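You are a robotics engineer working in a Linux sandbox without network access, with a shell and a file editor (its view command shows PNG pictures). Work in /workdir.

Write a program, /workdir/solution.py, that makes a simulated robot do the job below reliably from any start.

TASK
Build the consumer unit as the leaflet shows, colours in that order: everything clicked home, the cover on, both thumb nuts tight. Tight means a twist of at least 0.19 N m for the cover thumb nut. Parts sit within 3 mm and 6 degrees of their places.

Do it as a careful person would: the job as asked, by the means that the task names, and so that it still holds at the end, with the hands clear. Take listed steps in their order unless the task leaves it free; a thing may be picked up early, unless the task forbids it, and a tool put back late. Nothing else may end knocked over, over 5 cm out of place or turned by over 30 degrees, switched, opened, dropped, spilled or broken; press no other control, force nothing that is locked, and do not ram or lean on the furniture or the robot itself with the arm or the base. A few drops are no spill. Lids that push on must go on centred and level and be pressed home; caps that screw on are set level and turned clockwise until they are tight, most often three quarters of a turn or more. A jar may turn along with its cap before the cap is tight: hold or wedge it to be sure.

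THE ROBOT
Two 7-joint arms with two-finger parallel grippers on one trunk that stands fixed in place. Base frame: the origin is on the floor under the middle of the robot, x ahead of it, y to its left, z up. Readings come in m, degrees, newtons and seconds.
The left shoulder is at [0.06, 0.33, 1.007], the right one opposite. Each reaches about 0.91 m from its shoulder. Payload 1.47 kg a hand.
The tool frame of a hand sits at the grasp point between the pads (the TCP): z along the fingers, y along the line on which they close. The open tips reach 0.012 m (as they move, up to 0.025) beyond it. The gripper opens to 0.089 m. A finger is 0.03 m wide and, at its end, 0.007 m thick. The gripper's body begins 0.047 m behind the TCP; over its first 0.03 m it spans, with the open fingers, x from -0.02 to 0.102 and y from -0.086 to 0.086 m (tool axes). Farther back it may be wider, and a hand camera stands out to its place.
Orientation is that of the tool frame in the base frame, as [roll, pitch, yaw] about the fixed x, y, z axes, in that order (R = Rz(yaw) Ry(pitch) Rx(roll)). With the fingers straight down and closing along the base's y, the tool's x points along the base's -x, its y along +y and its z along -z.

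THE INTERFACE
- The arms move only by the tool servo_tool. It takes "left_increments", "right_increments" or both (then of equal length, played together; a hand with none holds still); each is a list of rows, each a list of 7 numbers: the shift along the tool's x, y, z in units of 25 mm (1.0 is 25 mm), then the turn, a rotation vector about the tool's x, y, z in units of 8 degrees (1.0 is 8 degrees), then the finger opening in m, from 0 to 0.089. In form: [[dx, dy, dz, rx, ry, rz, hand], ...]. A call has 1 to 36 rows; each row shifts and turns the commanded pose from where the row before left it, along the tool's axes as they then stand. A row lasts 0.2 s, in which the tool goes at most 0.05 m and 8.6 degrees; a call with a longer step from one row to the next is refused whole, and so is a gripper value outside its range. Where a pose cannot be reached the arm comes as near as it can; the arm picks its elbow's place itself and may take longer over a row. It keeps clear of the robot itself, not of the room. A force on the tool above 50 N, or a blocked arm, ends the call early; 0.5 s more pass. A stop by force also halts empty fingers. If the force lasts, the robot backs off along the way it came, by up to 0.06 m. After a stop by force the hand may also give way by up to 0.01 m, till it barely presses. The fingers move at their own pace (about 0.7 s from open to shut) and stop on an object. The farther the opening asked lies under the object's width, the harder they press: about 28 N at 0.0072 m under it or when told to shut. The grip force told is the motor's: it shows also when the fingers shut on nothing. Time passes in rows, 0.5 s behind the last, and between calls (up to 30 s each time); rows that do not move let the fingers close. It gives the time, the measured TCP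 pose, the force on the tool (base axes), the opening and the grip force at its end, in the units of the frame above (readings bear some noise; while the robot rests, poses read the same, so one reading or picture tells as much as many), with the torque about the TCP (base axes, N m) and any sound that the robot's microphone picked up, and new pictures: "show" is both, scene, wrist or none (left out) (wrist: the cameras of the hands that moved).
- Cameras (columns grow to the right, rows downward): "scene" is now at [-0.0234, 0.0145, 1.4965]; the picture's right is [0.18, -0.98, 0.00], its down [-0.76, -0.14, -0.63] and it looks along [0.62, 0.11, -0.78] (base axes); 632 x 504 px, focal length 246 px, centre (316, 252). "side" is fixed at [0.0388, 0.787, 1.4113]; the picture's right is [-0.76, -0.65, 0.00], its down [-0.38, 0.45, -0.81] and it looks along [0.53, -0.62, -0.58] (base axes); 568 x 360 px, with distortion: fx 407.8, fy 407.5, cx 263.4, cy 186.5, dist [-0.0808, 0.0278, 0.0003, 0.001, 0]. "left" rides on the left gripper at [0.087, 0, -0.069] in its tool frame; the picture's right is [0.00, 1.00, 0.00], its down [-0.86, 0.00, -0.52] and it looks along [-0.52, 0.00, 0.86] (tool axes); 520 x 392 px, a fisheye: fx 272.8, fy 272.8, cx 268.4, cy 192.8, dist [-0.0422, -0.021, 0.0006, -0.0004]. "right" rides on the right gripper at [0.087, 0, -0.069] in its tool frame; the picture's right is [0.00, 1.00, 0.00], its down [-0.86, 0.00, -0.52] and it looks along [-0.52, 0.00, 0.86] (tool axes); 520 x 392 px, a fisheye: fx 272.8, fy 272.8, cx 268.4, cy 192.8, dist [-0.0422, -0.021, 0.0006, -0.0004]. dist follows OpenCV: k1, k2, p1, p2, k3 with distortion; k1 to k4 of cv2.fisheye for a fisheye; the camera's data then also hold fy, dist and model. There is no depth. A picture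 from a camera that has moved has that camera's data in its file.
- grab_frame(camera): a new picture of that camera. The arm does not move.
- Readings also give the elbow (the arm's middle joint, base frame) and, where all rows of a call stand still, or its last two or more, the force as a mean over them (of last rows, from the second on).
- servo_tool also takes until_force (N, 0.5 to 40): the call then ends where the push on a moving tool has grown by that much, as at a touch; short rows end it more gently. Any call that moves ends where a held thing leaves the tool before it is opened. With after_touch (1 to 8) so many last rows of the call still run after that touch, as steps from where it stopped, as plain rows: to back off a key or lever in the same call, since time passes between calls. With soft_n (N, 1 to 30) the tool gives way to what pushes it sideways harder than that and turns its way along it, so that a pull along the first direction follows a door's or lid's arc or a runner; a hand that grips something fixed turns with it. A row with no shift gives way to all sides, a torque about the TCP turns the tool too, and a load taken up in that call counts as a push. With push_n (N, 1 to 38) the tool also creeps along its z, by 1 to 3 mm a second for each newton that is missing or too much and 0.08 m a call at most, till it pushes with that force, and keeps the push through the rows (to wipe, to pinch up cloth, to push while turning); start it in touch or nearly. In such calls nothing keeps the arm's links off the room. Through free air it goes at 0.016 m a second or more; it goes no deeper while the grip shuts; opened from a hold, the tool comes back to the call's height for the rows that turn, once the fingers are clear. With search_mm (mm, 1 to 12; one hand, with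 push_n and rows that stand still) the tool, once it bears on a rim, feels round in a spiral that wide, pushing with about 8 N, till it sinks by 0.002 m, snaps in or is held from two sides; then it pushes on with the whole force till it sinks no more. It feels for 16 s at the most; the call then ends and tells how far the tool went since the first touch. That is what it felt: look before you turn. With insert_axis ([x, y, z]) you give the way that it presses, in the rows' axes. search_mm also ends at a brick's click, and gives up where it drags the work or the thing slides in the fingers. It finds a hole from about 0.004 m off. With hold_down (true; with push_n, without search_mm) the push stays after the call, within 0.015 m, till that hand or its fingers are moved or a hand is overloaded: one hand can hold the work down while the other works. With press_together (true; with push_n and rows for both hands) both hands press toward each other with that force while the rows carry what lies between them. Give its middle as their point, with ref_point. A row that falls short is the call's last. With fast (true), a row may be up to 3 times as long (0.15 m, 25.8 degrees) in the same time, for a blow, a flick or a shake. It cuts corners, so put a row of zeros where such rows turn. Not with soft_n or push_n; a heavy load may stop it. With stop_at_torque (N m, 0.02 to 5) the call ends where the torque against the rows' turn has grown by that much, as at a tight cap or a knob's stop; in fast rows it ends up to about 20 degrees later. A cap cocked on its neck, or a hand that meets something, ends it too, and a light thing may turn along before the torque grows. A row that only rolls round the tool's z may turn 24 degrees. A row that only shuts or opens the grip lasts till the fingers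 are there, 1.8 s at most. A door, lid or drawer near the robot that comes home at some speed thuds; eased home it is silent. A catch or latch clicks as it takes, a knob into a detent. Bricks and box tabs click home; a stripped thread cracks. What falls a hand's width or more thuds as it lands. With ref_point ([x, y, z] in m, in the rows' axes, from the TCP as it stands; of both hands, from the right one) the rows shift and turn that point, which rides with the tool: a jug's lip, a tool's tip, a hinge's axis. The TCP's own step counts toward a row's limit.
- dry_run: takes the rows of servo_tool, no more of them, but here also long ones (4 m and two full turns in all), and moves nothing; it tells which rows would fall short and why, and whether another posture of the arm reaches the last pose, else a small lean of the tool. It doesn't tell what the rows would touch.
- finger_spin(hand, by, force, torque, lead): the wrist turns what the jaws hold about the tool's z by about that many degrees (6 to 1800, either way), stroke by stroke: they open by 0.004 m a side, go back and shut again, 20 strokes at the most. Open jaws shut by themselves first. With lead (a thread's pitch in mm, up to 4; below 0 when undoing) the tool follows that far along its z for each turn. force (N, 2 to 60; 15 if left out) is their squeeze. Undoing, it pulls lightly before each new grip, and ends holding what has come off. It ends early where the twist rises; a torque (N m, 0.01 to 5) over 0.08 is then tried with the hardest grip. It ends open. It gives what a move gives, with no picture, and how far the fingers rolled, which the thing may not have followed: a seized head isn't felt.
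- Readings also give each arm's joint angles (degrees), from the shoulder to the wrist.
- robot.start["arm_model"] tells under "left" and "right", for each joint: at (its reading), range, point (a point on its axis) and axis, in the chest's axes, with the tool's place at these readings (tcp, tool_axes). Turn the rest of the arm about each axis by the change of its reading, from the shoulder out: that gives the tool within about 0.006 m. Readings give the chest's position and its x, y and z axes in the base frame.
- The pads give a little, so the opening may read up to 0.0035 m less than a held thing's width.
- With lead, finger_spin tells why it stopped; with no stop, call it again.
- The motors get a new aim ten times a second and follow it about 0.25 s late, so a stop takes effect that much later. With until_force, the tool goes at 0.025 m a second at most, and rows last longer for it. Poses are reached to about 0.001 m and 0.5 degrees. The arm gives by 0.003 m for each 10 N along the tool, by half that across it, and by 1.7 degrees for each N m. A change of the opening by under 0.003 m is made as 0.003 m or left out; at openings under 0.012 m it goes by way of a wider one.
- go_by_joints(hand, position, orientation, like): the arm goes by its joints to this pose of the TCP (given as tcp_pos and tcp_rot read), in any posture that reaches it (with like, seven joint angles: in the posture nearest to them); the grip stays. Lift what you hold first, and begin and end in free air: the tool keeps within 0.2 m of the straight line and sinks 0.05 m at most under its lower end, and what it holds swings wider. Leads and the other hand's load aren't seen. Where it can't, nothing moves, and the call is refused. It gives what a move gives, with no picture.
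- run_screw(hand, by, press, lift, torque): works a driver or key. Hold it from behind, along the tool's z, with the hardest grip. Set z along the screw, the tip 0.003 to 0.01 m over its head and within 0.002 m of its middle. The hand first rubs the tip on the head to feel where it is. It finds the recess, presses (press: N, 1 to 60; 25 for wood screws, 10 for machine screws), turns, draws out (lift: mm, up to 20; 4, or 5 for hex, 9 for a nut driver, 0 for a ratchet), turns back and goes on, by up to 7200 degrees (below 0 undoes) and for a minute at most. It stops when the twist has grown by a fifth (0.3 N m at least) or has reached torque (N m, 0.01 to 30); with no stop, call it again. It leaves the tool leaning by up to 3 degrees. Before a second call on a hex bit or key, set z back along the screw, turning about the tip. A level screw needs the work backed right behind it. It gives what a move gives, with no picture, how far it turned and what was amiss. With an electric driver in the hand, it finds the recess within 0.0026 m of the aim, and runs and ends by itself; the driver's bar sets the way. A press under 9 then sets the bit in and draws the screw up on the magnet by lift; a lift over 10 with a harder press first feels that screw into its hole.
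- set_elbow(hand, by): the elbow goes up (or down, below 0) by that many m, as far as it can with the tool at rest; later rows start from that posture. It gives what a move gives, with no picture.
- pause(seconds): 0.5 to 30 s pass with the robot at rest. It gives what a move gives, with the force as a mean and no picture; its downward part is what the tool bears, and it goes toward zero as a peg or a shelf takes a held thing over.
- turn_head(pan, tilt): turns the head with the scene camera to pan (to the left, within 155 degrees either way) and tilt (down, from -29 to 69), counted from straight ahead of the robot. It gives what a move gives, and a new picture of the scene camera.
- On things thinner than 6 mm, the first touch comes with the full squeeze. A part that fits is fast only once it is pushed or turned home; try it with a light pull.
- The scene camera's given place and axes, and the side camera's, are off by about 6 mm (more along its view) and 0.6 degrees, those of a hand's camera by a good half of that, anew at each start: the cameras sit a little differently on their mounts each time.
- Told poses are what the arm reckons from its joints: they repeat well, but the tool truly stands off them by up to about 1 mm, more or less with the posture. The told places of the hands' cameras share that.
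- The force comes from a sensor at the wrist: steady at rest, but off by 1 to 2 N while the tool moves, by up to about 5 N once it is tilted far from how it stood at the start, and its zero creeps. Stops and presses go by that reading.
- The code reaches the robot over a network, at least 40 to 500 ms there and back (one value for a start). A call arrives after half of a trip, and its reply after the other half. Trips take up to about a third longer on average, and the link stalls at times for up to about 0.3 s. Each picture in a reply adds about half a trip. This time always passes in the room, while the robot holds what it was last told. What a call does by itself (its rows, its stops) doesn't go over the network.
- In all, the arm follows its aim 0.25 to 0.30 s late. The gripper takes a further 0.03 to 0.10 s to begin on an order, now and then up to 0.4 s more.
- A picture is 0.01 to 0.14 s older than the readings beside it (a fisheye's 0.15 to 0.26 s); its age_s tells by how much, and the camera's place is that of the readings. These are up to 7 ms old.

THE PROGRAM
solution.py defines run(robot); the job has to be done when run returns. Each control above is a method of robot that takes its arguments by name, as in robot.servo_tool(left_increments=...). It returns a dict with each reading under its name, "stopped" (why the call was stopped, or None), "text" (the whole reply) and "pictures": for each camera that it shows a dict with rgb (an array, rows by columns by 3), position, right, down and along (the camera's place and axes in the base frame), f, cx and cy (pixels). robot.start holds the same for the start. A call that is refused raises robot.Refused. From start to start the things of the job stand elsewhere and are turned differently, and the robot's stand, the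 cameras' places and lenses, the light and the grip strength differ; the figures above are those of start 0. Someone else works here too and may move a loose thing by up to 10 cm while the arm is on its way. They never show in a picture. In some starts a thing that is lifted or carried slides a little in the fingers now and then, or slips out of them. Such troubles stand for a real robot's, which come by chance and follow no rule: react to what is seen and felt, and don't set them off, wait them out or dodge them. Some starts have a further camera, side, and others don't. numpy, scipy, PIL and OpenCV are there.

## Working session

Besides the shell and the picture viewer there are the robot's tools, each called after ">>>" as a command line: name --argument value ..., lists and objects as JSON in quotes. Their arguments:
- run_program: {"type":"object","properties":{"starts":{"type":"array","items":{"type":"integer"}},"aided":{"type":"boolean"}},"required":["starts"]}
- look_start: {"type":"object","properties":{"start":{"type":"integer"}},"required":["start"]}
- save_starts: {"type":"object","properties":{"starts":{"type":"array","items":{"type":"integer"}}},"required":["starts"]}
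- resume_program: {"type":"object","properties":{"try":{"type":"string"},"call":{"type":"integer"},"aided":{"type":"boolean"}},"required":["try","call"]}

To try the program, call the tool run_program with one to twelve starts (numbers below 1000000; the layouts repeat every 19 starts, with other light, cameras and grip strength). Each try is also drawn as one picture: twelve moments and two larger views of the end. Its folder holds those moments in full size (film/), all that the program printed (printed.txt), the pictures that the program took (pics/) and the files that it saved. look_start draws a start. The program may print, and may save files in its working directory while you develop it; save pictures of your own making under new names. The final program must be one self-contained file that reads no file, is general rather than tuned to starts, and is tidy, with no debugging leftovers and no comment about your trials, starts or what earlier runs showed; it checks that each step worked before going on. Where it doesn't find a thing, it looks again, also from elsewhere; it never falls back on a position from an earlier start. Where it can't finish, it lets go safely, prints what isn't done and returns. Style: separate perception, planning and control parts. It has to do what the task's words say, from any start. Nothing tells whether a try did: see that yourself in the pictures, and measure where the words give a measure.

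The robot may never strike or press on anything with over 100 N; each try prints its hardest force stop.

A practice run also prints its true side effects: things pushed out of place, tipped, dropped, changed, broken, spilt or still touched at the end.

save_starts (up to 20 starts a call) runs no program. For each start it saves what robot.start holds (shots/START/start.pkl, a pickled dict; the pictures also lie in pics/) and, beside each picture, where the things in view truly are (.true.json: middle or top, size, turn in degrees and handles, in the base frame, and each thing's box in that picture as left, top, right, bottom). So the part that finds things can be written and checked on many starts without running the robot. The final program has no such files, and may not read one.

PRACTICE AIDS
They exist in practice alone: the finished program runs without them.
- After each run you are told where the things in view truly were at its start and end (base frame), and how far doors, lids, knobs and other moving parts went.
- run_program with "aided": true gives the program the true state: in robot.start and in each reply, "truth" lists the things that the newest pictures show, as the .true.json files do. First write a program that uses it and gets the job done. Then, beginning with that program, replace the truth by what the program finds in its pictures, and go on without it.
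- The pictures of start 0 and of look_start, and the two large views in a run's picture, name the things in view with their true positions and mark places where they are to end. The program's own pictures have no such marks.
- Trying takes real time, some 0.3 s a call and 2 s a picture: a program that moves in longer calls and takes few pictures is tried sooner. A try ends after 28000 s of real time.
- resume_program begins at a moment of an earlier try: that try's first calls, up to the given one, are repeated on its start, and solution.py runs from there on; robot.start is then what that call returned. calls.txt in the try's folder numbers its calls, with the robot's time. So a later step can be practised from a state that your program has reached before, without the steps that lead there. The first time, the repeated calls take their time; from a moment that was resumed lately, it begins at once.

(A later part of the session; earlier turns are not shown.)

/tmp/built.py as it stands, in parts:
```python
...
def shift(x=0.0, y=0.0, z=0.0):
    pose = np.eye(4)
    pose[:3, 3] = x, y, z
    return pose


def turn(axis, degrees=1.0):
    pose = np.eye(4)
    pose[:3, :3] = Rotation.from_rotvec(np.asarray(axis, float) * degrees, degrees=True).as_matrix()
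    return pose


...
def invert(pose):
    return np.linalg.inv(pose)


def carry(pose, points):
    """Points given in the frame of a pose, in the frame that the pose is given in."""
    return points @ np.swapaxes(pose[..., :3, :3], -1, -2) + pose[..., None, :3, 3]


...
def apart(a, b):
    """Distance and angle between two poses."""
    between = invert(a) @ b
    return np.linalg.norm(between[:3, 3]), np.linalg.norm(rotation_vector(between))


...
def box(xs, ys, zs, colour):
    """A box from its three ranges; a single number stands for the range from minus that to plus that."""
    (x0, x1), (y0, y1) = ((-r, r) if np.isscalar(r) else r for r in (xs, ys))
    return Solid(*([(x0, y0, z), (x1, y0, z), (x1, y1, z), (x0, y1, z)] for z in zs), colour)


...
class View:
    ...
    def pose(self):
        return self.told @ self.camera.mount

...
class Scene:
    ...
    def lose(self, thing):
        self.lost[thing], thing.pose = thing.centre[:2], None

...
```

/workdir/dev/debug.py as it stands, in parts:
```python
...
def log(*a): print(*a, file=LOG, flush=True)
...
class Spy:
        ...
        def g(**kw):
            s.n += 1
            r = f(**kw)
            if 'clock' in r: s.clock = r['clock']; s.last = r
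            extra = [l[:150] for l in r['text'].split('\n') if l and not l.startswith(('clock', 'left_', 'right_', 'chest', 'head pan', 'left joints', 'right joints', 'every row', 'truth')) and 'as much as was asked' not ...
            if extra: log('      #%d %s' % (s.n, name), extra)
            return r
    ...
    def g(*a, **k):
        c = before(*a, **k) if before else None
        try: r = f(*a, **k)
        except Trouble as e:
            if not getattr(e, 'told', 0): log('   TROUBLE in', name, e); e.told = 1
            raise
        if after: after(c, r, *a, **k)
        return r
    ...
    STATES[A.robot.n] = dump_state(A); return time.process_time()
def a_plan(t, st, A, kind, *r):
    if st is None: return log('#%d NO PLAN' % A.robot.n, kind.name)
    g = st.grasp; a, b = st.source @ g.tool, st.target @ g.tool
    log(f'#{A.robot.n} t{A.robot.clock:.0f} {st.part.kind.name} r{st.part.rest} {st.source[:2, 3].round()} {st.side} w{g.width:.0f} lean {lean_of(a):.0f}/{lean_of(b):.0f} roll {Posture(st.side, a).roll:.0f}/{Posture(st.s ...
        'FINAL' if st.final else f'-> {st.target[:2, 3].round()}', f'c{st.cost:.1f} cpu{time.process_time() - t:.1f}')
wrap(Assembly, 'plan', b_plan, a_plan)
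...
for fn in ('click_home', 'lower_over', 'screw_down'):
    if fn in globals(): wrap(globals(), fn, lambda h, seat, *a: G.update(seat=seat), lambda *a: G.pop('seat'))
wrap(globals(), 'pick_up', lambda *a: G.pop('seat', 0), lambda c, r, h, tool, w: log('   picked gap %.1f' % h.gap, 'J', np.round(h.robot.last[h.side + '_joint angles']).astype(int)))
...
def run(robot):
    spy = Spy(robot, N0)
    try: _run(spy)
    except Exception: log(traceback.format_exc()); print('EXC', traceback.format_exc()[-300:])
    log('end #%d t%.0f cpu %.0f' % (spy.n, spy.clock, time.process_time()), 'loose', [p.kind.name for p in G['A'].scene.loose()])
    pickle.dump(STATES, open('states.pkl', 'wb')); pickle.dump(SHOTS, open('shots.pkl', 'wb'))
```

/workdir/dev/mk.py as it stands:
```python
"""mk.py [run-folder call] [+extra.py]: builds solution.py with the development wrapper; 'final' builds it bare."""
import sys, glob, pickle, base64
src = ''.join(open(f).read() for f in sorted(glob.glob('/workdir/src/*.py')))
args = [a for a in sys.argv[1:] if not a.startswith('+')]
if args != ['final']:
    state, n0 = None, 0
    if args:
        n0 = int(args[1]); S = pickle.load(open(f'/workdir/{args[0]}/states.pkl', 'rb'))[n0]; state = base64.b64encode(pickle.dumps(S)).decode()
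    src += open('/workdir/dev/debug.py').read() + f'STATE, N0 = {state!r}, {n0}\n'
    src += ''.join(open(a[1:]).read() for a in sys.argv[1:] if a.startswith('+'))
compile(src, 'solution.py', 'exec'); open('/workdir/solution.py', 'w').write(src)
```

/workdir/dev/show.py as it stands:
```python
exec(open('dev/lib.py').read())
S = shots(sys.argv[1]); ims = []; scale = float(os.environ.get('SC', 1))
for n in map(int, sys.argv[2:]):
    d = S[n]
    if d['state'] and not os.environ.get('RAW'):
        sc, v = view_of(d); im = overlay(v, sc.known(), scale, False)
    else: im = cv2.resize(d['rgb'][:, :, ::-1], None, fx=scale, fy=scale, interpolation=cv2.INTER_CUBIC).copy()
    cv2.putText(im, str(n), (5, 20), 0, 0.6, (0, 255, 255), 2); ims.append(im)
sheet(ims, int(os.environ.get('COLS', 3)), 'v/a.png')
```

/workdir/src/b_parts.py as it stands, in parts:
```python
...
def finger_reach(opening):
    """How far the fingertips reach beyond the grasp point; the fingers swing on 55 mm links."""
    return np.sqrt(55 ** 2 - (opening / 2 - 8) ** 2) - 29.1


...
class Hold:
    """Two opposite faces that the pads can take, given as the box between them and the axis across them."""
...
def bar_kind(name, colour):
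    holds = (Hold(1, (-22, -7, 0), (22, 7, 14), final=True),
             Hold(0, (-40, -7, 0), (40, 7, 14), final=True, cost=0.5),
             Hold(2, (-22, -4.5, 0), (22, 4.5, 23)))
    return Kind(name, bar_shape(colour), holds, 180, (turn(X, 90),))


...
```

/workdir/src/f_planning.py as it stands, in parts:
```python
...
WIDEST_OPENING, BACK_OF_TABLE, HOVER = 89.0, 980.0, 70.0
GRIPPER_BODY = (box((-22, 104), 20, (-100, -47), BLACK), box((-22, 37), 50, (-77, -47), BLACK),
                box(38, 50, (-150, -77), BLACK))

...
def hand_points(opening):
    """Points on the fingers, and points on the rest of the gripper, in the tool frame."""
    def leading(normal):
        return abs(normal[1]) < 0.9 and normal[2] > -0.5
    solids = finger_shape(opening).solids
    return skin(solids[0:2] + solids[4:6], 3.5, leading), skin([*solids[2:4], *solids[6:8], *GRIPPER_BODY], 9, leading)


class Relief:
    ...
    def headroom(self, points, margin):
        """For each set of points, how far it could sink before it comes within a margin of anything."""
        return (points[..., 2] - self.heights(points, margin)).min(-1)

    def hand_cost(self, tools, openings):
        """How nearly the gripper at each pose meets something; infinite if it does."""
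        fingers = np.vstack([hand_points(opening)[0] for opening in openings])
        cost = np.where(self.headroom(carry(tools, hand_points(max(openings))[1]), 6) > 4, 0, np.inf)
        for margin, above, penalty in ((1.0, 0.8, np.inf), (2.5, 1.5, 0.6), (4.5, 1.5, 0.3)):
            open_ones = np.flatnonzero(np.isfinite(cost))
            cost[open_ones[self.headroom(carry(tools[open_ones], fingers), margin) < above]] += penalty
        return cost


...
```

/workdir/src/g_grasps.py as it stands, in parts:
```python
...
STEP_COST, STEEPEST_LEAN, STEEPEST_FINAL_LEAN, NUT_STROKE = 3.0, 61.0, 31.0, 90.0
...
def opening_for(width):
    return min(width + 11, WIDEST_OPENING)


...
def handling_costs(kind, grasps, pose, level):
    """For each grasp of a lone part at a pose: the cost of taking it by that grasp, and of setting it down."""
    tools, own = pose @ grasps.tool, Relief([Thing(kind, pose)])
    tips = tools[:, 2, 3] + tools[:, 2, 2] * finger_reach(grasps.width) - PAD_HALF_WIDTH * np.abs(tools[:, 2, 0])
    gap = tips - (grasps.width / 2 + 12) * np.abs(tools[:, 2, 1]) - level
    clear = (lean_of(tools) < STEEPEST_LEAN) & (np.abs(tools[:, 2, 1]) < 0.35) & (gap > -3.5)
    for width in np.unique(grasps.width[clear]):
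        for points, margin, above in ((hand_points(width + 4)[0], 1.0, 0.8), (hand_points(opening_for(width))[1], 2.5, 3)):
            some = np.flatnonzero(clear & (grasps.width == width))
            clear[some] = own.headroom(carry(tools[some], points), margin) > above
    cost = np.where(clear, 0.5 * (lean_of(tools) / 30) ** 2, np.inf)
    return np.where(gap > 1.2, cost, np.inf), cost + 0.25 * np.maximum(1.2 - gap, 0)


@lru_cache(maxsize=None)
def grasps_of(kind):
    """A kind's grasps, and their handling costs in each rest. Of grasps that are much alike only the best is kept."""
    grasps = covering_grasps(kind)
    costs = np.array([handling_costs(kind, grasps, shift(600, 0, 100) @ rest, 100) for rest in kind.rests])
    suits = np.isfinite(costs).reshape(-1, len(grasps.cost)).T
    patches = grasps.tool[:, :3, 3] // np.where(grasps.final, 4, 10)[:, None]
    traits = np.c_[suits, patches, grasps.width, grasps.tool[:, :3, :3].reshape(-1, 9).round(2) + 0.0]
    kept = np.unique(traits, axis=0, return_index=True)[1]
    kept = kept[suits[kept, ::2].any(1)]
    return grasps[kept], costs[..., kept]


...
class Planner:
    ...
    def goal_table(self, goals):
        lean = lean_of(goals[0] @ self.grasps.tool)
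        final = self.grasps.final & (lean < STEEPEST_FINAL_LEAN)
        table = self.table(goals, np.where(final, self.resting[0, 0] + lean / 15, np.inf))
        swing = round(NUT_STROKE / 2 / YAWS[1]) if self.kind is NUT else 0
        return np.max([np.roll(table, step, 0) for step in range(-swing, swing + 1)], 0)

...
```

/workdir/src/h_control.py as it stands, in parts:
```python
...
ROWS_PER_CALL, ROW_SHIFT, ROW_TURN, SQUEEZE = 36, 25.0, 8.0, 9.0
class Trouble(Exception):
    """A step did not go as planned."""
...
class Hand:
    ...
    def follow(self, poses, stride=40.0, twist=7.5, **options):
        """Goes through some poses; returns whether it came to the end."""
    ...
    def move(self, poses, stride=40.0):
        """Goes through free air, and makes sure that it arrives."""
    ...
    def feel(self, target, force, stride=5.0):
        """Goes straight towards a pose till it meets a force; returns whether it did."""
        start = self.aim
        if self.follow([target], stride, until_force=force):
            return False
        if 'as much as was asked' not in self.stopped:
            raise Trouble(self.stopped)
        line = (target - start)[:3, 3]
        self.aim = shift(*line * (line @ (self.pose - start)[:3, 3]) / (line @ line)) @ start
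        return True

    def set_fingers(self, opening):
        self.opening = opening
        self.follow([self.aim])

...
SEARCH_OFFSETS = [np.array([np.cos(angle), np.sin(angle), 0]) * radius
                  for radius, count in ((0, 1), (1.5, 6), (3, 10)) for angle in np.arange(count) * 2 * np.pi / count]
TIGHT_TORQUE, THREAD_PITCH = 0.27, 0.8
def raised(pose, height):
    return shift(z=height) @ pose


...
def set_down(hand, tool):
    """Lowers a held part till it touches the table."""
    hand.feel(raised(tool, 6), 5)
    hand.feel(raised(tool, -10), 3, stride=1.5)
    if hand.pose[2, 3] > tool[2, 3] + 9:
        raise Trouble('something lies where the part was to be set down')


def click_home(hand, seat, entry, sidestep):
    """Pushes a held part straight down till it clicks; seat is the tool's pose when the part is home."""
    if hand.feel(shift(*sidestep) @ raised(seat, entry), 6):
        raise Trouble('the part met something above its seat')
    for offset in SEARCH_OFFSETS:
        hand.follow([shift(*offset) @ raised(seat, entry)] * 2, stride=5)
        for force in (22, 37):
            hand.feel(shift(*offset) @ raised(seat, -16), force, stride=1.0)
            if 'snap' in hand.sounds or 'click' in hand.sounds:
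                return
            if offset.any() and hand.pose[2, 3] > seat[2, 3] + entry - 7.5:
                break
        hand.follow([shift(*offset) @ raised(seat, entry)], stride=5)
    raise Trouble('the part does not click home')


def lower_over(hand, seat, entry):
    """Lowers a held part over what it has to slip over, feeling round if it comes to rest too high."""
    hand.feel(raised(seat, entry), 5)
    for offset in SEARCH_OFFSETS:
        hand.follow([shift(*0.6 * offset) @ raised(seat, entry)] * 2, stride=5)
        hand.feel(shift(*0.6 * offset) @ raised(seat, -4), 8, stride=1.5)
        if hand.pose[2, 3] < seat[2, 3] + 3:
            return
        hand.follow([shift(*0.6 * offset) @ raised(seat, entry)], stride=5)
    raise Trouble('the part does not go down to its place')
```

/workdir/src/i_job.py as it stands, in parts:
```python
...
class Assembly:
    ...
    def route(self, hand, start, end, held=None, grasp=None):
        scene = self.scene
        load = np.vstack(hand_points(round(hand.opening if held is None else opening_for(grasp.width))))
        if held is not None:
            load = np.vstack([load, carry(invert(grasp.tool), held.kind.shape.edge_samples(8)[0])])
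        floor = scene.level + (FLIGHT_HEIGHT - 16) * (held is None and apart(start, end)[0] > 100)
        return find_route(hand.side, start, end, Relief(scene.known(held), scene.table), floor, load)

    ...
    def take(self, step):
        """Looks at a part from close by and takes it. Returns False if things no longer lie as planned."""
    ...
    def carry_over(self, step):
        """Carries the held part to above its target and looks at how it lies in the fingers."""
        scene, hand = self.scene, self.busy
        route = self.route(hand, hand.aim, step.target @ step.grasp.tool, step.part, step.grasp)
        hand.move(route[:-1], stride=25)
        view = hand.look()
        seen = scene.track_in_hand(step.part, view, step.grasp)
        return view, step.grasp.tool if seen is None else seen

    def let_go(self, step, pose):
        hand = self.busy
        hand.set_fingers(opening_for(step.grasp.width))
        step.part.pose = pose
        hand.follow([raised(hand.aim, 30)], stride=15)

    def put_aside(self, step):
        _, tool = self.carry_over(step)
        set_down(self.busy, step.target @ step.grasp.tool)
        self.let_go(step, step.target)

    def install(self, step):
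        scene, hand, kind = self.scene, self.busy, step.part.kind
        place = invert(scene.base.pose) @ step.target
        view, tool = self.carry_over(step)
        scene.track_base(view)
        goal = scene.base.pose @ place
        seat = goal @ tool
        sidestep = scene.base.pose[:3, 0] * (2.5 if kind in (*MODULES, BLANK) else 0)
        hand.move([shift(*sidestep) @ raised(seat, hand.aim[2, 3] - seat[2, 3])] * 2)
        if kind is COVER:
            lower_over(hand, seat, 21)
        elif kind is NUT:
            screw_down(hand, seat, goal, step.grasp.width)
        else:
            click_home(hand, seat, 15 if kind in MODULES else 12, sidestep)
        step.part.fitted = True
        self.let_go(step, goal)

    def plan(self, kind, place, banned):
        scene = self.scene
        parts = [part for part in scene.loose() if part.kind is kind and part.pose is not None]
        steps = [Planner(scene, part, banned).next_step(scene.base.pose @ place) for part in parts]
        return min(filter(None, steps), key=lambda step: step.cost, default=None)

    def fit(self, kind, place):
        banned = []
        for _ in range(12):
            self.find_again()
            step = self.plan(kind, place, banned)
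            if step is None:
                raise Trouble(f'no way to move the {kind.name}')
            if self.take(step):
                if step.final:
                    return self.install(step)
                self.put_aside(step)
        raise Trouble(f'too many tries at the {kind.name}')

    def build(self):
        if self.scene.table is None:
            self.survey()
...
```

View /workdir/v/a.png

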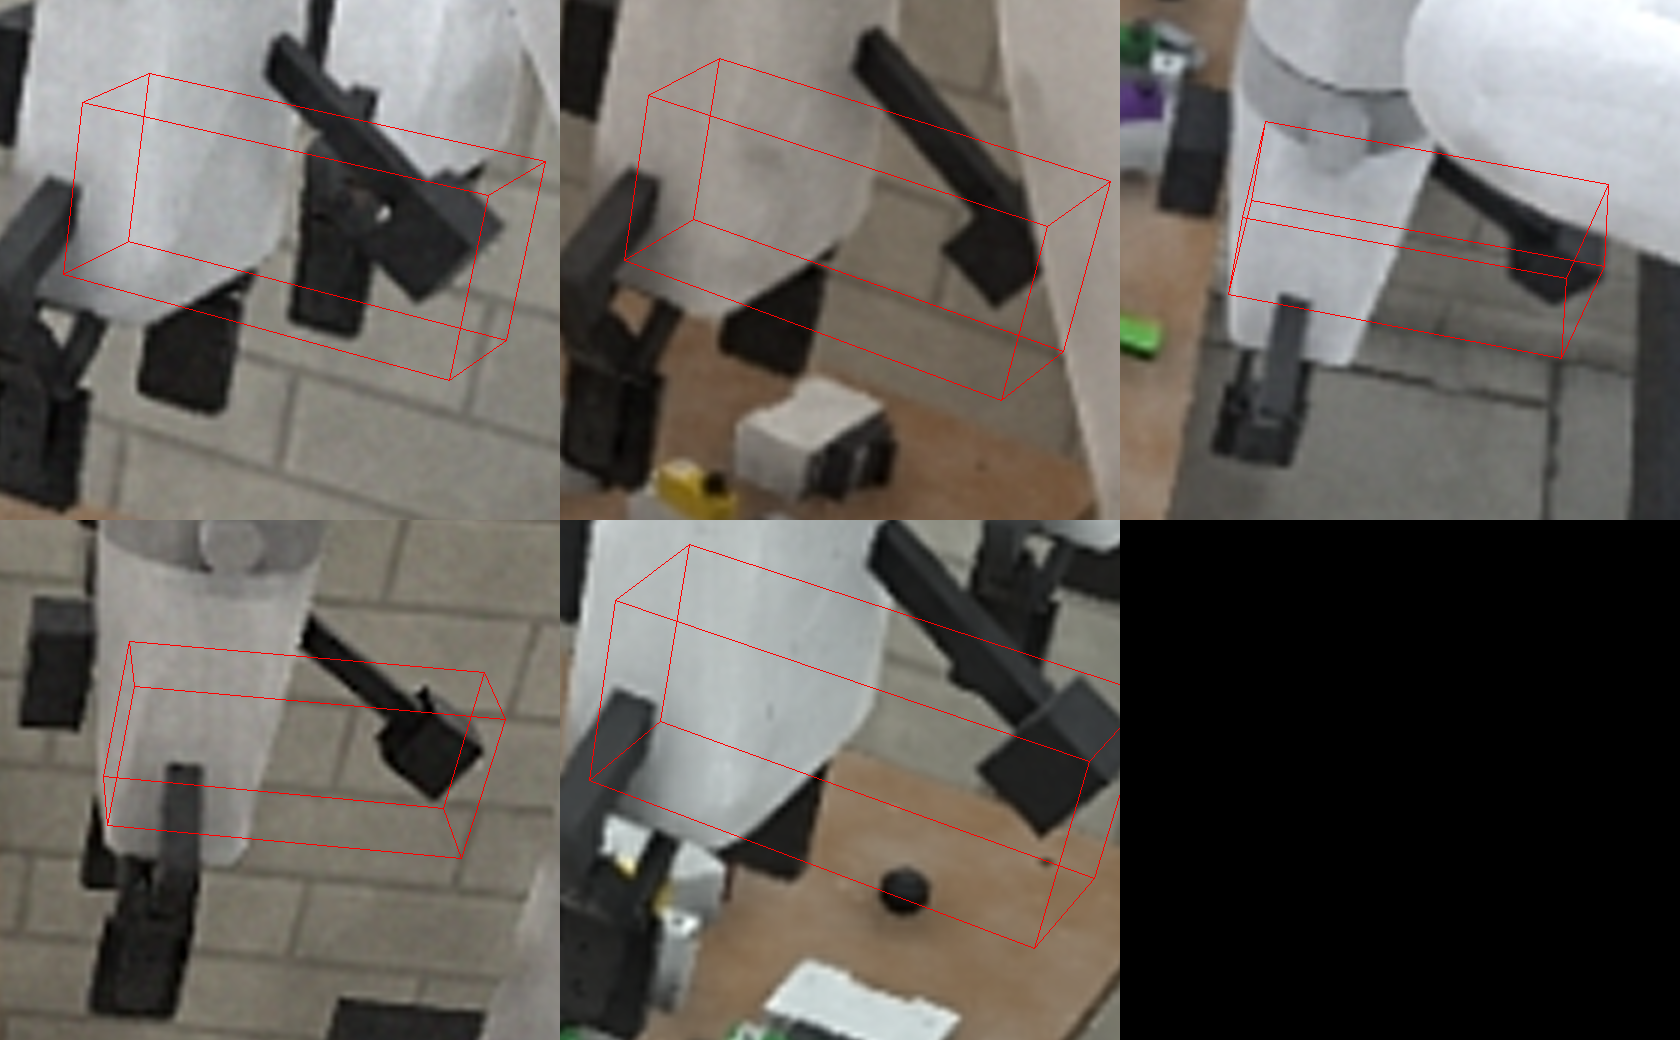

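```bash
cd /workdir && cat > dev/ed.py <<'EOF'
def edit(path, *pairs):
    p = '/workdir/src/' + path if not path.startswith('/') else path
    s = open(p).read()
    for a, b in zip(pairs[::2], pairs[1::2]):
        assert s.count(a) == 1, (s.count(a), a)
        s = s.replace(a, b)
    open(p, 'w').write(s)
def between(path, a, b, new):
    p = '/workdir/src/' + path; s = open(p).read(); i = s.index(a); j = s.index(b, i + 1) if b else len(s)
    open(p, 'w').write(s[:i] + new + s[j:])
EOF
python - <<'EOF'
exec(open('/workdir/dev/ed.py').read())
edit('b_parts.py', "Hold(2, (-22, -4.5, 0), (22, 4.5, 23)))", "Hold(2, (-22, -4.5, 0), (22, 4.5, 24)))")
edit('f_planning.py', '''GRIPPER_BODY = (box((-22, 104), 20, (-100, -47), BLACK), box((-22, 37), 50, (-77, -47), BLACK),
                box(38, 50, (-150, -77), BLACK))''', '''GRIPPER_BODY = (box((-22, 37), 50, (-77, -47), BLACK), box(38, 50, (-150, -77), BLACK),
                box((38, 66), 12, (-125, -82), BLACK), box((66, 103), 18, (-100, -58), BLACK))''',
'''    def hand_cost(self, tools, openings):''', '''    def hand_cost(self, tools, openings):''',
'''((1.0, 0.8, np.inf), (2.5, 1.5, 0.6), (4.5, 1.5, 0.3))''', '''((1.0, 1.0, np.inf), (1.0, 2.3, 2.0), (2.5, 1.5, 0.6), (4.5, 1.5, 0.3))''')
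edit('g_grasps.py', '''        for points, margin, above in ((hand_points(width + 4)[0], 1.0, 0.8), (hand_points(opening_for(width))[1], 2.5, 3)):
            some = np.flatnonzero(clear & (grasps.width == width))
            clear[some] = own.headroom(carry(tools[some], points), margin) > above
''', '''        some = np.flatnonzero(clear & (grasps.width == width))
        clear[some] = own.headroom(carry(tools[some], hand_points(width + 4)[0]), 1.0) > 0.8
        some = some[clear[some]]
        body = carry(tools[some], hand_points(opening_for(width))[1])
        clear[some] = (own.headroom(body, 2.5) > 3) & (body[..., 2].min(1) > level + 10)
''', "self.resting[0, 0] + lean / 15", "self.resting[0, 0] + lean / 7",
"grasps.tool[:, :3, 3] // np.where(grasps.final, 4, 10)[:, None]", "grasps.tool[:, :3, 3] // np.where(grasps.final[:, None], [4, 4, 1.5], 10)")
edit('h_control.py', '''        start = self.aim
        if self.follow([target], stride, until_force=force):''', '''        start = self.aim
        if self.follow([target], max(stride, apart(start, target)[0] / (ROWS_PER_CALL - 0.1)), until_force=force):''')
between('h_control.py', 'def click_home(', None, '''def click_home(hand, seat, entry, sidestep):
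    """Pushes a held part straight down till it clicks; seat is the tool's pose when the part is home."""
    if hand.feel(shift(*sidestep) @ raised(seat, entry), 6):
        raise Trouble('the part met something above its seat')
    for offset in SEARCH_OFFSETS:
        above = shift(*offset) @ raised(seat, entry)
        hand.follow([above] * 2, stride=5)
        for force in (22, 37):
            hand.feel(raised(above, -entry - 22), force, stride=1.0)
            if 'snap' in hand.sounds or 'click' in hand.sounds:
                return
            if offset.any() and hand.pose[2, 3] > seat[2, 3] + 5:
                break
        hand.follow([above], stride=5)
    raise Trouble('the part does not click home')


def lower_over(hand, seat, entry, slack):
    """Lowers a held part over what it has to slip over, feeling round if it comes to rest too high."""
    hand.feel(raised(seat, entry), 5)
    for offset in SEARCH_OFFSETS:
        above = shift(*0.6 * offset) @ raised(seat, entry)
        hand.follow([above] * 2, stride=5)
        hand.feel(raised(above, -entry - 4), 6, stride=1.5)
        if hand.pose[2, 3] < seat[2, 3] + slack:
            return
        hand.follow([above], stride=5)
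    raise Trouble('the part does not go down to its place')


def screw_down(hand, seat, goal, width):
    """Sets a held nut on its stud and turns it clockwise, stroke by stroke, till it is tight."""
    def about_stud(pose, degrees, sink=0.0):
        return shift(*goal[:2, 3], -sink) @ turn(Z, degrees) @ shift(*-goal[:2, 3]) @ pose

    def arc(degrees, step, sink):
        shares = np.linspace(0, 1, 1 + int(np.ceil(abs(degrees) / step)))[1:]
        return [about_stud(hand.aim, degrees * share, sink * share) for share in shares]

    def twist():
        return hand.torque[2] + np.cross((hand.pose - goal)[:3, 3] / 1000, hand.force)[2]

    hand.follow(arc(NUT_STROKE / 2, 7, 0))
    lower_over(hand, about_stud(seat, NUT_STROKE / 2), 14, 7)
    for _ in range(40):
        start, idle = hand.aim, twist()
        if not hand.follow(arc(-NUT_STROKE, 4, THREAD_PITCH * NUT_STROKE / 360 + 0.6), stop_at_torque=0.12):
            for _ in range(15):
                print('tight', round(twist() - idle, 3), hand.stopped[:80], apart(start, hand.pose), hand.force)
                if twist() - idle > TIGHT_TORQUE:
                    return
                hand.follow(arc(-1.5, 1.5, 0) * 3)
        turned = apart(start, hand.aim)[1]
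        hand.set_fingers(opening_for(width))
        hand.follow(arc(turned, 7, -0.6))
        hand.set_fingers(width - SQUEEZE)
    raise Trouble('the nut does not get tight')
''')
edit('i_job.py', "lower_over(hand, seat, 21)", "lower_over(hand, seat, 21, 3)",
'''        return view, step.grasp.tool if seen is None else seen
''', '''        slid = seen is not None and max(apart(seen, step.grasp.tool)) > 2
        return view, seen if slid else step.grasp.tool
''', '''            if self.take(step):
                if step.final:
                    return self.install(step)
                self.put_aside(step)
''', '''            try:
                if self.take(step):
                    if step.final:
                        return self.install(step)
                    self.put_aside(step)
            except Trouble:
                self.recover(step, banned)
''', '''    def plan(self, kind''', '''    def recover(self, step, banned):
        scene, hand, part = self.scene, self.busy, step.part
        if hand.opening < step.grasp.width and abs(hand.gap - step.grasp.width) < 3:
            banned.append(step.target @ step.grasp.tool)
            hand.move(self.route(hand, hand.aim, step.source @ step.grasp.tool, part, step.grasp)[:-1], stride=25)
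            set_down(hand, step.source @ step.grasp.tool)
            return self.let_go(step, step.source)
        if hand.opening > step.grasp.width:
            banned.append(step.source @ step.grasp.tool)
        self.let_go(step, hand.pose @ invert(step.grasp.tool) if hand.opening < step.grasp.width else step.source)
        scene.lose(part)

    def plan(self, kind''')
EOF
sed -i "s/^def a_plan(t, st, A, kind, \*r):/def a_plan(t, st, A, kind, *r):\n    G.pop('seat', 0)/; s/lambda \*a: G.pop('seat'))/lambda *a: G.pop('seat', 0))/" dev/debug.py; python - <<'EOF'
exec(open('/workdir/dev/ed.py').read())
edit('/workdir/dev/debug.py', "f'c{st.cost:.1f} cpu", "'tip', (g.tool @ shift(z=finger_reach(g.width)))[:3, 3], f'c{st.cost:.1f} cpu", "log(traceback.format_exc()); print('EXC', traceback.format_exc()[-300:])", "log(traceback.format_exc()[-700:]); print('EXC', traceback.format_exc()[-100:])")
EOF
python dev/mk.py
```

```text
(no output)
```

>>> run_program --starts '[0]'

```text
start 0: the program ran to its end; ended at 1005 s after 430 calls; force stops 0; side effects: none; picture: runs/016_start0/film.png
truly, at the start (base frame, m): consumer unit cover middle [0.676, 0.468, 0.761], turned -16.0 degrees; main switch module middle [0.856, -0.231, 0.758], turned 140.0 degrees; surge module middle [0.746, -0.321, 0.749], turned -78.0 degrees; earth leakage module middle [0.598, -0.272, 0.758], turned -102.0 degrees; purple breaker middle [0.654, -0.14, 0.778], turned -91.0 degrees; purple breaker middle [0.598, -0.038, 0.778], turned -103.0 degrees; blue breaker middle [0.769, -0.136, 0.778], turned -99.0 degrees; yellow breaker middle [0.705, -0.194, 0.778], turned -99.0 degrees; green breaker middle [0.585, -0.102, 0.778], turned -95.0 degrees; green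 breaker middle [0.535, -0.146, 0.778], turned -89.0 degrees; neutral bar middle [0.558, 0.076, 0.747], turned -169.0 degrees; earth bar middle [0.524, 0.243, 0.747], turned -156.0 degrees; cable grommet middle [0.51, -0.212, 0.751], turned -174.0 degrees; cable grommet middle [0.502, 0.157, 0.751], turned 69.0 degrees; blanking plate middle [0.649, -0.352, 0.75], turned 117.0 degrees; cover thumb nut middle [0.458, 0.388, 0.747], turned 21.0 degrees
truly, at the end (base frame, m): consumer unit cover middle [0.676, 0.468, 0.761], turned -16.0 degrees; main switch module middle [0.683, 0.234, 0.793], turned -90.0 degrees; surge module middle [0.683, 0.206, 0.788], turned -90.0 degrees; earth leakage module middle [0.683, 0.18, 0.793], turned -90.0 degrees; purple breaker middle [0.654, -0.14, 0.778], turned -91.0 degrees; purple breaker middle [0.683, 0.152, 0.793], turned -89.0 degrees; blue breaker middle [0.769, -0.136, 0.778], turned -99.0 degrees; yellow breaker middle [0.705, -0.194, 0.778], turned -99.0 degrees; green breaker middle [0.585, -0.102, 0.778], turned -95.0 degrees; green breaker middle [0.535, -0.146, 0.778], turned -89.0 degrees; neutral bar middle [0.757, 0.213, 0.76], turned -90.0 degrees; earth bar middle [0.757, 0.107, 0.76], turned -90.0 degrees; cable grommet middle [0.62, 0.095, 0.752], turned 108.0 degrees; cable grommet middle [0.62, 0.165, 0.752], turned 69.0 degrees; blanking plate middle [0.649, -0.352, 0.75], turned 117.0 degrees; cover thumb nut middle [0.458, 0.388, 0.747], turned 21.0 degrees
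EXC  "solution.py", line 1370, in move
    raise Trouble(self.stopped)
<run_path>.Trouble: out of reach
```

```bash
cd /workdir; cut -c1-180 runs/016_start0/log.txt | grep -v "servo_tool \['heard: snap'\]" | head -170
```

```text
survey: level 740.0 base [695.1 134.7] missing [] cpu 28
#47 t111 cable grommet r0 [503. 156.] left w27 lean 0/0 roll 21/16 FINAL tip [4.3 0.  9.2] c4.4 cpu2.0
   check #51 [-0.1  0.5  0.   0.   0.  -0. ] 
   picked gap 26.9 J [ 52  24 -31 126  20  36   7]
   inhand #58 [-0.4 -0.1  0.1  0.1  0.5  0. ]
   base [-0.  0.  0.] [695.2 134.7]
     feel 6 False [-0.2  0.4 11. ]  gap 26.9
     feel 22 True [-0.6  0.5 -0.1] heard: snap gap 26.9
#64 t166 cable grommet r0 [ 510. -212.] left w27 lean 0/0 roll 110/23 FINAL tip [4.3 0.  9.2] c5.4 cpu0.9
   check #68 [ 1.3  0.8  0.   0.   0.  -0. ] 
   picked gap 26.2 J [ 64  67 -31  50  30  69  99]
   inhand #74 [-0.8 -0.1  0.9  0.   2.5 -0. ]
   base [-0.7  0.4  0. ] [695.6 135.4]
     feel 6 False [ 0.   0.6 10.5]  gap 26.2
     feel 22 True [-0.1  0.3  4.9]  gap 26.2
     feel 37 True [ 0.   0.1 -0.6]  gap 26.2
     feel 22 True [0.5 3.8 1.3]  gap 26.2
     feel 37 True [ 0.4  5.7 -0.3]  gap 26.2
     feel 22 True [-0.8  6.7 -0.4]  gap 26.2
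     feel 37 True [ 0.2  8.5 -0.6]  gap 26.2
     feel 22 True [ 0.5  7.8 -0.6]  gap 26.2
     feel 37 True [ 1.1  9.2 -0.7]  gap 26.2
     feel 22 True [ 0.9  8.5 -0.6]  gap 26.2
     feel 37 True [ 0.9  8.6 -0.5]  gap 26.2
     feel 22 True [ 1.6 10.3 -0.6]  gap 26.2
     feel 37 True [ 2.  12.3 -0.6]  gap 26.2
     feel 22 True [ 2.4 15.9 -0.6]  gap 26.2
     feel 37 True [ 2.2 15.  -0.7]  gap 26.2
     feel 22 True [ 0.9 18.6 -0.7]  gap 26.2
     feel 37 True [ 1.2 19.  -0.7]  gap 26.2
     feel 22 True [-0.5 17.9 -0.6]  gap 26.2
     feel 37 True [-0.8 18.  -0.6]  gap 26.2
     feel 22 True [-2.2 16.8 -0.7]  gap 26.2
     feel 37 True [-2.2 17.1 -0.8]  gap 26.2
     feel 22 True [-2.4 15.8 -0.7]  gap 26.2
     feel 37 True [-2.5 16.  -0.8]  gap 26.2
     feel 22 True [-1.2 14.5 -0.3]  gap 26.2
     feel 37 True [-1.4 15.  -0.4]  gap 26.2
     feel 22 True [ 0.9 15.2 -0.7]  gap 26.2
     feel 37 True [ 0.9 15.4 -0.6]  gap 26.2
     feel 22 True [ 2.5 16.  -0.5]  gap 26.2
     feel 37 True [ 2.6 16.1 -0.5]  gap 26.2
     feel 22 True [ 3.5 18.  -0.6]  gap 26.2
     feel 37 True [ 3.5 18.  -0.6]  gap 26.2
     feel 22 True [ 4.2 20.8 -0.8]  gap 26.2
     feel 37 True [ 4.3 22.1 -0.8]  gap 26.2
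     feel 22 True [ 2.9 22.6 -0.6]  gap 26.2
     feel 37 True [ 2.9 23.1 -0.5]  gap 26.2
   TROUBLE in click_home the part does not click home
     feel 5 False [ 303.7 -112.1    6. ]  gap 26.2
     feel 3 True [ 304.  -111.6   -8.9]  gap 26.2
#151 t422 cable grommet r0 [ 510. -212.] left w27 lean 0/0 roll 110/8 FINAL tip [8.7 0.  9.2] c6.4 cpu0.8
   check #155 [-2.4 -0.9  0.   0.   0.  -0. ] 
   picked gap 26.2 J [ 55  63 -10  53  10  65 106]
   inhand #162 [-0.1 -0.1 -0.4 -0.   2.3  0. ]
   base [ 0.  -0.1  0. ] [695.5 135.4]
     feel 6 False [ 0.2  0.1 11.9]  gap 26.2
     feel 22 True [ 0.3 -0.2  4.3]  gap 26.2
     feel 37 True [-0.1 -0.  -0.7] heard: snap gap 26.2
#169 t456 neutral bar r1 [560.  65.] right w24 lean 0/0 roll -29/47 -> [526.  90.] tip [-0. -4. 12.] c20.0 cpu2.0
   check #176 [-0.   0.  -0.3  0.   0.5  0. ] 
   picked gap 24.1 J [34 47  8 81 -8 52 32]
   inhand #182 [-0.9  0.9 -0.7  0.2 -0.6 -0.7]
     feel 3 stopped 11.6 above
#186 t488 neutral bar r1 [526.  90.] left w80 lean 60/30 roll 64/12 -> [515.  90.] tip [0.  9.  5.2] c15.5 cpu1.5
   check #193 [-0.9  0.  -0.4  0.  -0.6 -0. ] 
   picked gap 80.1 J [  19   25   19  139 -133   52  159]
   inhand #200 None
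     feel 3 stopped 13.1 above
#204 t522 neutral bar r0 [515.  90.] left w14 lean 0/0 roll -77/-80 FINAL tip [-0.   0.   8.1] c5.1 cpu0.4
   check #208 [-0.1  1.6  0.   0.   0.  -0.1] 
   picked gap 14.0 J [-21  40  53 115 -44  48 -47]
   inhand #214 [ 2.1 -0.  -2.6  0.2 -2.1 -0.2]
   base [ 0.  -0.7 -0. ] [694.8 135.3]
     feel 6 False [-0.9 -0.2 11.2]  gap 14.0
     feel 22 True [-1.   0.5  0.3]  gap 14.0
     feel 37 False [-1.2  0.3 -1.9] heard: snap gap 14.0
#222 t557 earth bar r1 [529. 234.] left w80 lean 60/30 roll -87/29 -> [515. 180.] tip [0.  9.  5.2] c20.8 cpu1.8
   check #227 [0.9 0.  0.2 0.  0.1 0. ] 
   picked gap 80.1 J [-84  73  64 141 -14   9 -91]
   inhand #234 None
     feel 3 stopped 13.2 above
#238 t582 earth bar r0 [515. 180.] left w14 lean 20/20 roll -67/-79 FINAL tip [ 9.8  0.  12.9] c10.4 cpu1.1
   check #242 [ 0.7 -0.9  0.   0.   0.  -0.2] 
   picked gap 14.0 J [-42  29  53 136 -12  19 -58]
   inhand #248 [ 1.6  0.1 -3.9 -0.1 -0.2 -0.1]
   base [ 0.4  0.1 -0. ] [694.9 135. ]
     feel 6 False [ 0.5 -1.3 12.4]  gap 14.0
     feel 22 True [-0.8  0.4 -3.3] heard: snap gap 14.0
#254 t612 main switch r2 [ 885. -255.] right w50 lean 30/30 roll 58/-59 -> [515.  52.] tip [ -6.7 -37.6  24.8] c19.3 cpu3.0
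   check #262 [ 0.  -0.7  0.   0.4 -0.   0. ] 
   picked gap 50.0 J [  1  68  -5  51  39  48 -75]
   inhand #268 [-0.6  0.2 -2.5  0.2 -0.4  0.3]
     feel 3 stopped 10.7 above
#272 t655 main switch r2 [515.  52.] left w45 lean 60/30 roll -91/25 -> [515.  90.] tip [-0.   0.  58.4] c10.2 cpu2.1
   check #279 [0.  4.  0.9 0.1 0.  0. ] 
#279 t675 main switch r2 [519.  52.] left w45 lean 60/30 roll -91/25 -> [515.  90.] tip [-0.   0.  58.4] c10.2 cpu2.2
   check #283 [ 0.  -0.3 -0.1 -0.2  0.  -0. ] 
   picked gap 45.1 J [  24   35  -24  121   86   73 -152]
   inhand #289 [-0.1 -0.1  0.5  0.3  0.3 -0.5]
     feel 3 stopped 9.9 above
#293 t698 main switch r0 [515.  90.] left w45 lean 0/0 roll 28/-81 FINAL tip [ 0.  0. 50.] c3.2 cpu0.5
   check #297 [ 1.2 -1.2  0.   0.   0.   0. ] 
   picked gap 44.8 J [ 73  30 -48 115  30  48   7]
   inhand #303 [ 0.7  0.  -0.6  0.5  0.  -0.1]
   base [-0.3  0.4 -0. ] [695.3 135.3]
     feel 6 False [ 2.5 -0.2 14.7]  gap 44.8
     feel 22 True [0.7 0.4 1. ]  gap 44.8
     feel 37 True [ 0.7 -0.3 -0.1] heard: snap gap 44.8
#310 t733 surge module r2 [ 737. -288.] right w82 lean 0/0 roll 105/-43 -> [549.  90.] tip [-6.9  0.  32.2] c16.3 cpu3.0
   check #317 [ 0.  -0.2 -0.1  0.   0.   0. ] 
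   picked gap 81.9 J [   5   59   -8   63    8   59 -108]
   inhand #323 [-0.3 -0.4 -0.6  0.1 -0.3  0.2]
     feel 3 stopped 10.1 above
#327 t773 surge module r2 [549.  90.] right w45 lean 45/45 roll -68/100 -> [515.  90.] tip [ 4.7  0.  54. ] c10.8 cpu2.3
   check #331 [0.  0.  0.1 0.4 0.  0. ] 
   picked gap 45.1 J [105  54 -55 122  -9   2  80]
   inhand #337 [-0.7  0.1 -1.3  0.4 -0.1 -0.7]
     feel 3 stopped 11.8 above
#341 t798 surge module r0 [515.  90.] left w45 lean 0/0 roll 13/102 FINAL tip [13.  0. 50.] c3.8 cpu0.4
   check #348 [ 0.4 -1.1  0.   0.   0.   0.2] 
   picked gap 44.8 J [ 22  18   7 121  -3  41  16]
   inhand #354 [ 0.2 -0.8  0.9 -0.1  0.6 -0.8]
   base [-0.2  0.  -0. ] [695.3 135.5]
     feel 6 False [ 1.8  1.  14.8]  gap 44.8
     feel 22 True [-0.8  0.2 -0.2] heard: snap gap 44.8
#360 t840 earth leakage module r2 [ 604. -235.] right w45 lean 45/45 roll 94/101 -> [515.  90.] tip [-4.3  0.  62.7] c10.9 cpu3.7
      #363 dry_run ['right hand would fall short: row 1, 2, 3, 4, 5, 6, 7, 8, 9, 10, 11, 12, 13, 14, 15, 16 (row 1: the arm is stretched; short by 0.013 m and 0.0 degrees;']
   TROUBLE in take out of reach
#371 t865 earth leakage module r2 [ 604. -235.] right w82 lean 30/60 roll -94/-74 -> [515.  90.] tip [-8.3  0.  23.1] c10.9 cpu2.6
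   check #375 [ 0.  -0.2 -0.5 -0.2  0.  -0. ] 
   picked gap 81.9 J [  0  31  -1 114  50  41  60]
   inhand #381 [-1.1 -0.3 -0.4 -0.2 -0.9 -0.5]
     feel 3 stopped 9.5 above
#385 t899 earth leakage module r0 [515.  90.] left w45 lean 0/0 roll 28/104 FINAL tip [ 2.9  0.  50. ] c3.3 cpu0.5
      #387 go_by_joints ['the right forearm leant on something, up to 28 N', 'stops so far: 1', 'stopped (right hand): the arm was blocked; the commanded pose is now the measured o
      #389 servo_tool ['the right forearm leant on something, up to 6 N', 'stops so far: 1']
      #390 servo_tool ['stops so far: 1']
      #391 servo_tool ['stops so far: 1']
   check #391 [ 0.4 -1.2  0.   0.   0.   0.3] 
      #393 servo_tool ['the right forearm leant on something, up to 4 N', 'stops so far: 1']
      #394 servo_tool ['the right forearm leant on something, up to 5 N', 'stops so far: 1']
      #395 servo_tool ['the right forearm leant on something, up to 6 N', 'stops so far: 1']
   picked gap 44.8 J [ 21  20   7 118  -4  42  31]
      #396 servo_tool ['the right forearm leant on something, up to 6 N', 'stops so far: 1']
      #397 servo_tool ['stops so far: 1']
      #398 servo_tool ['stops so far: 1']
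   inhand #398 [ 0.4 -0.3 -1.2  0.  -0.1 -0.3]
   base [ 0.   0.1 -0. ] [695.4 135.5]
      #399 servo_tool ['stops so far: 1']
      #400 servo_tool ['the right forearm leant on something, up to 5 N', 'stops so far: 1']
     feel 6 False [ 1.8 -0.5 14.9]  gap 44.8
      #401 servo_tool ['the right forearm leant on something, up to 5 N', 'stops so far: 1']
      #402 servo_tool ['the right forearm leant on something, up to 8 N', 'stops so far: 1']
     feel 22 True [-0.8  0.4  1.6]  gap 44.8
      #403 servo_tool ['the right forearm leant on something, up to 9 N', 'heard: snap', 'stops so far: 1']
     feel 37 True [-0.7 -0.   0. ] heard: snap gap 44.8
      #404 servo_tool ['the right forearm leant on something, up to 5 N', 'stops so far: 1']
      #405 servo_tool ['the right forearm leant on something, up to 6 N', 'stops so far: 1']
#405 t947 purple breaker r0 [598. -39.] left w45 lean 0/0 roll -68/-73 FINAL tip [13.  0. 50.] c3.8 cpu3.5
      #407 servo_tool ['the right forearm leant on something, up to 5 N', 'stops so far: 1']
      #408 servo_tool ['the right forearm leant on something, up to 5 N', 'stops so far: 1']
      #409 servo_tool ['stops so far: 1']
      #410 servo_tool ['stops so far: 1']
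   check #410 [-0.9  0.3  0.   0.   0.  -0.6] 
      #412 servo_tool ['the right forearm leant on something, up to 4 N', 'stops so far: 1']
      #413 servo_tool ['the right forearm leant on something, up to 5 N', 'stops so far: 1']
      #414 servo_tool ['the right forearm leant on something, up to 5 N', 'stops so far: 1']
   picked gap 45.1 J [ 18  49  26  74 -22  61 -57]
      #415 servo_tool ['the right forearm leant on something, up to 7 N', 'stops so far: 1']
```

```bash
cd /workdir && tail -22 runs/016_start0/log.txt | cut -c1-260; ls runs/016_start0/film; sed -n 384,389p runs/016_start0/calls.txt; export OMP_NUM_THREADS=1; SC=1 python dev/show.py 016 68 74 162 200 214 248
```

```text
      #426 go_by_joints ['the right forearm leant on something, up to 27 N', 'stops so far: 1']
      #427 dry_run ['right hand would fall short: row 12, 13, 14, 15, 16, 17, 18, 19, 20 (row 12: joint 7 at its end (1 is at the shoulder); short by 0.004 m and 1.0 degre']
   TROUBLE in take out of reach
      #428 servo_tool ['the right forearm leant on something, up to 10 N', 'stops so far: 1']
      #429 servo_tool ['the right forearm leant on something, up to 17 N', 'stops so far: 1']
      #430 servo_tool ['right hand out of reach, approached as far as the arm can: row 15 (row 15: joint 1 at its end (1 is at the shoulder); short by 0.012 m and 1.0 degrees', 'stops so far: 1']
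w(side, spots) if spots else []
             ~~~~~~~~~~~~~^^^^^^^^^^^^^
  File "solution.py", line 1565, in overview
    return self.photograph(side, [viewpoint(side, np.array([*spot, self.scene.level]), 330, tilt=-31) for spot in spots])
           ~~~~~~~~~~~~~~~^^^^^^^^^^^^^^^^^^^^^^^^^^^^^^^^^^^^^^^^^^^^^^^^^^^^^^^^^^^^^^^^^^^^^^^^^^^^^^^^^^^^^^^^^^^^^^^
  File "solution.py", line 1559, in photograph
    self.fly(hand, tool)
    ~~~~~~~~^^^^^^^^^^^^
  File "solution.py", line 1551, in fly
    hand.move(self.route(hand, hand.aim, tool))
    ~~~~~~~~~^^^^^^^^^^^^^^^^^^^^^^^^^^^^^^^^^^
  File "solution.py", line 1370, in move
    raise Trouble(self.stopped)
<run_path>.Trouble: out of reach

end #430 t1005 cpu 72 loose ['purple breaker', 'blue breaker', 'yellow breaker', 'green breaker', 'green breaker', 'cover', 'thumb nut', 'thumb nut', 'blanking plate', 'blanking plate']
00_0s.png
01_41s.png
02_69s.png
03_111s.png
04_183s.png
05_233s.png
06_335s.png
07_416s.png
08_579s.png
09_797s.png
10_890s.png
11_1005s.png
384 898.4 s servo_tool
385 899.4 s servo_tool
386 907.5 s servo_tool
387 909.9 s go_by_joints
388 910.0 s dry_run
389 911.0 s servo_tool
```

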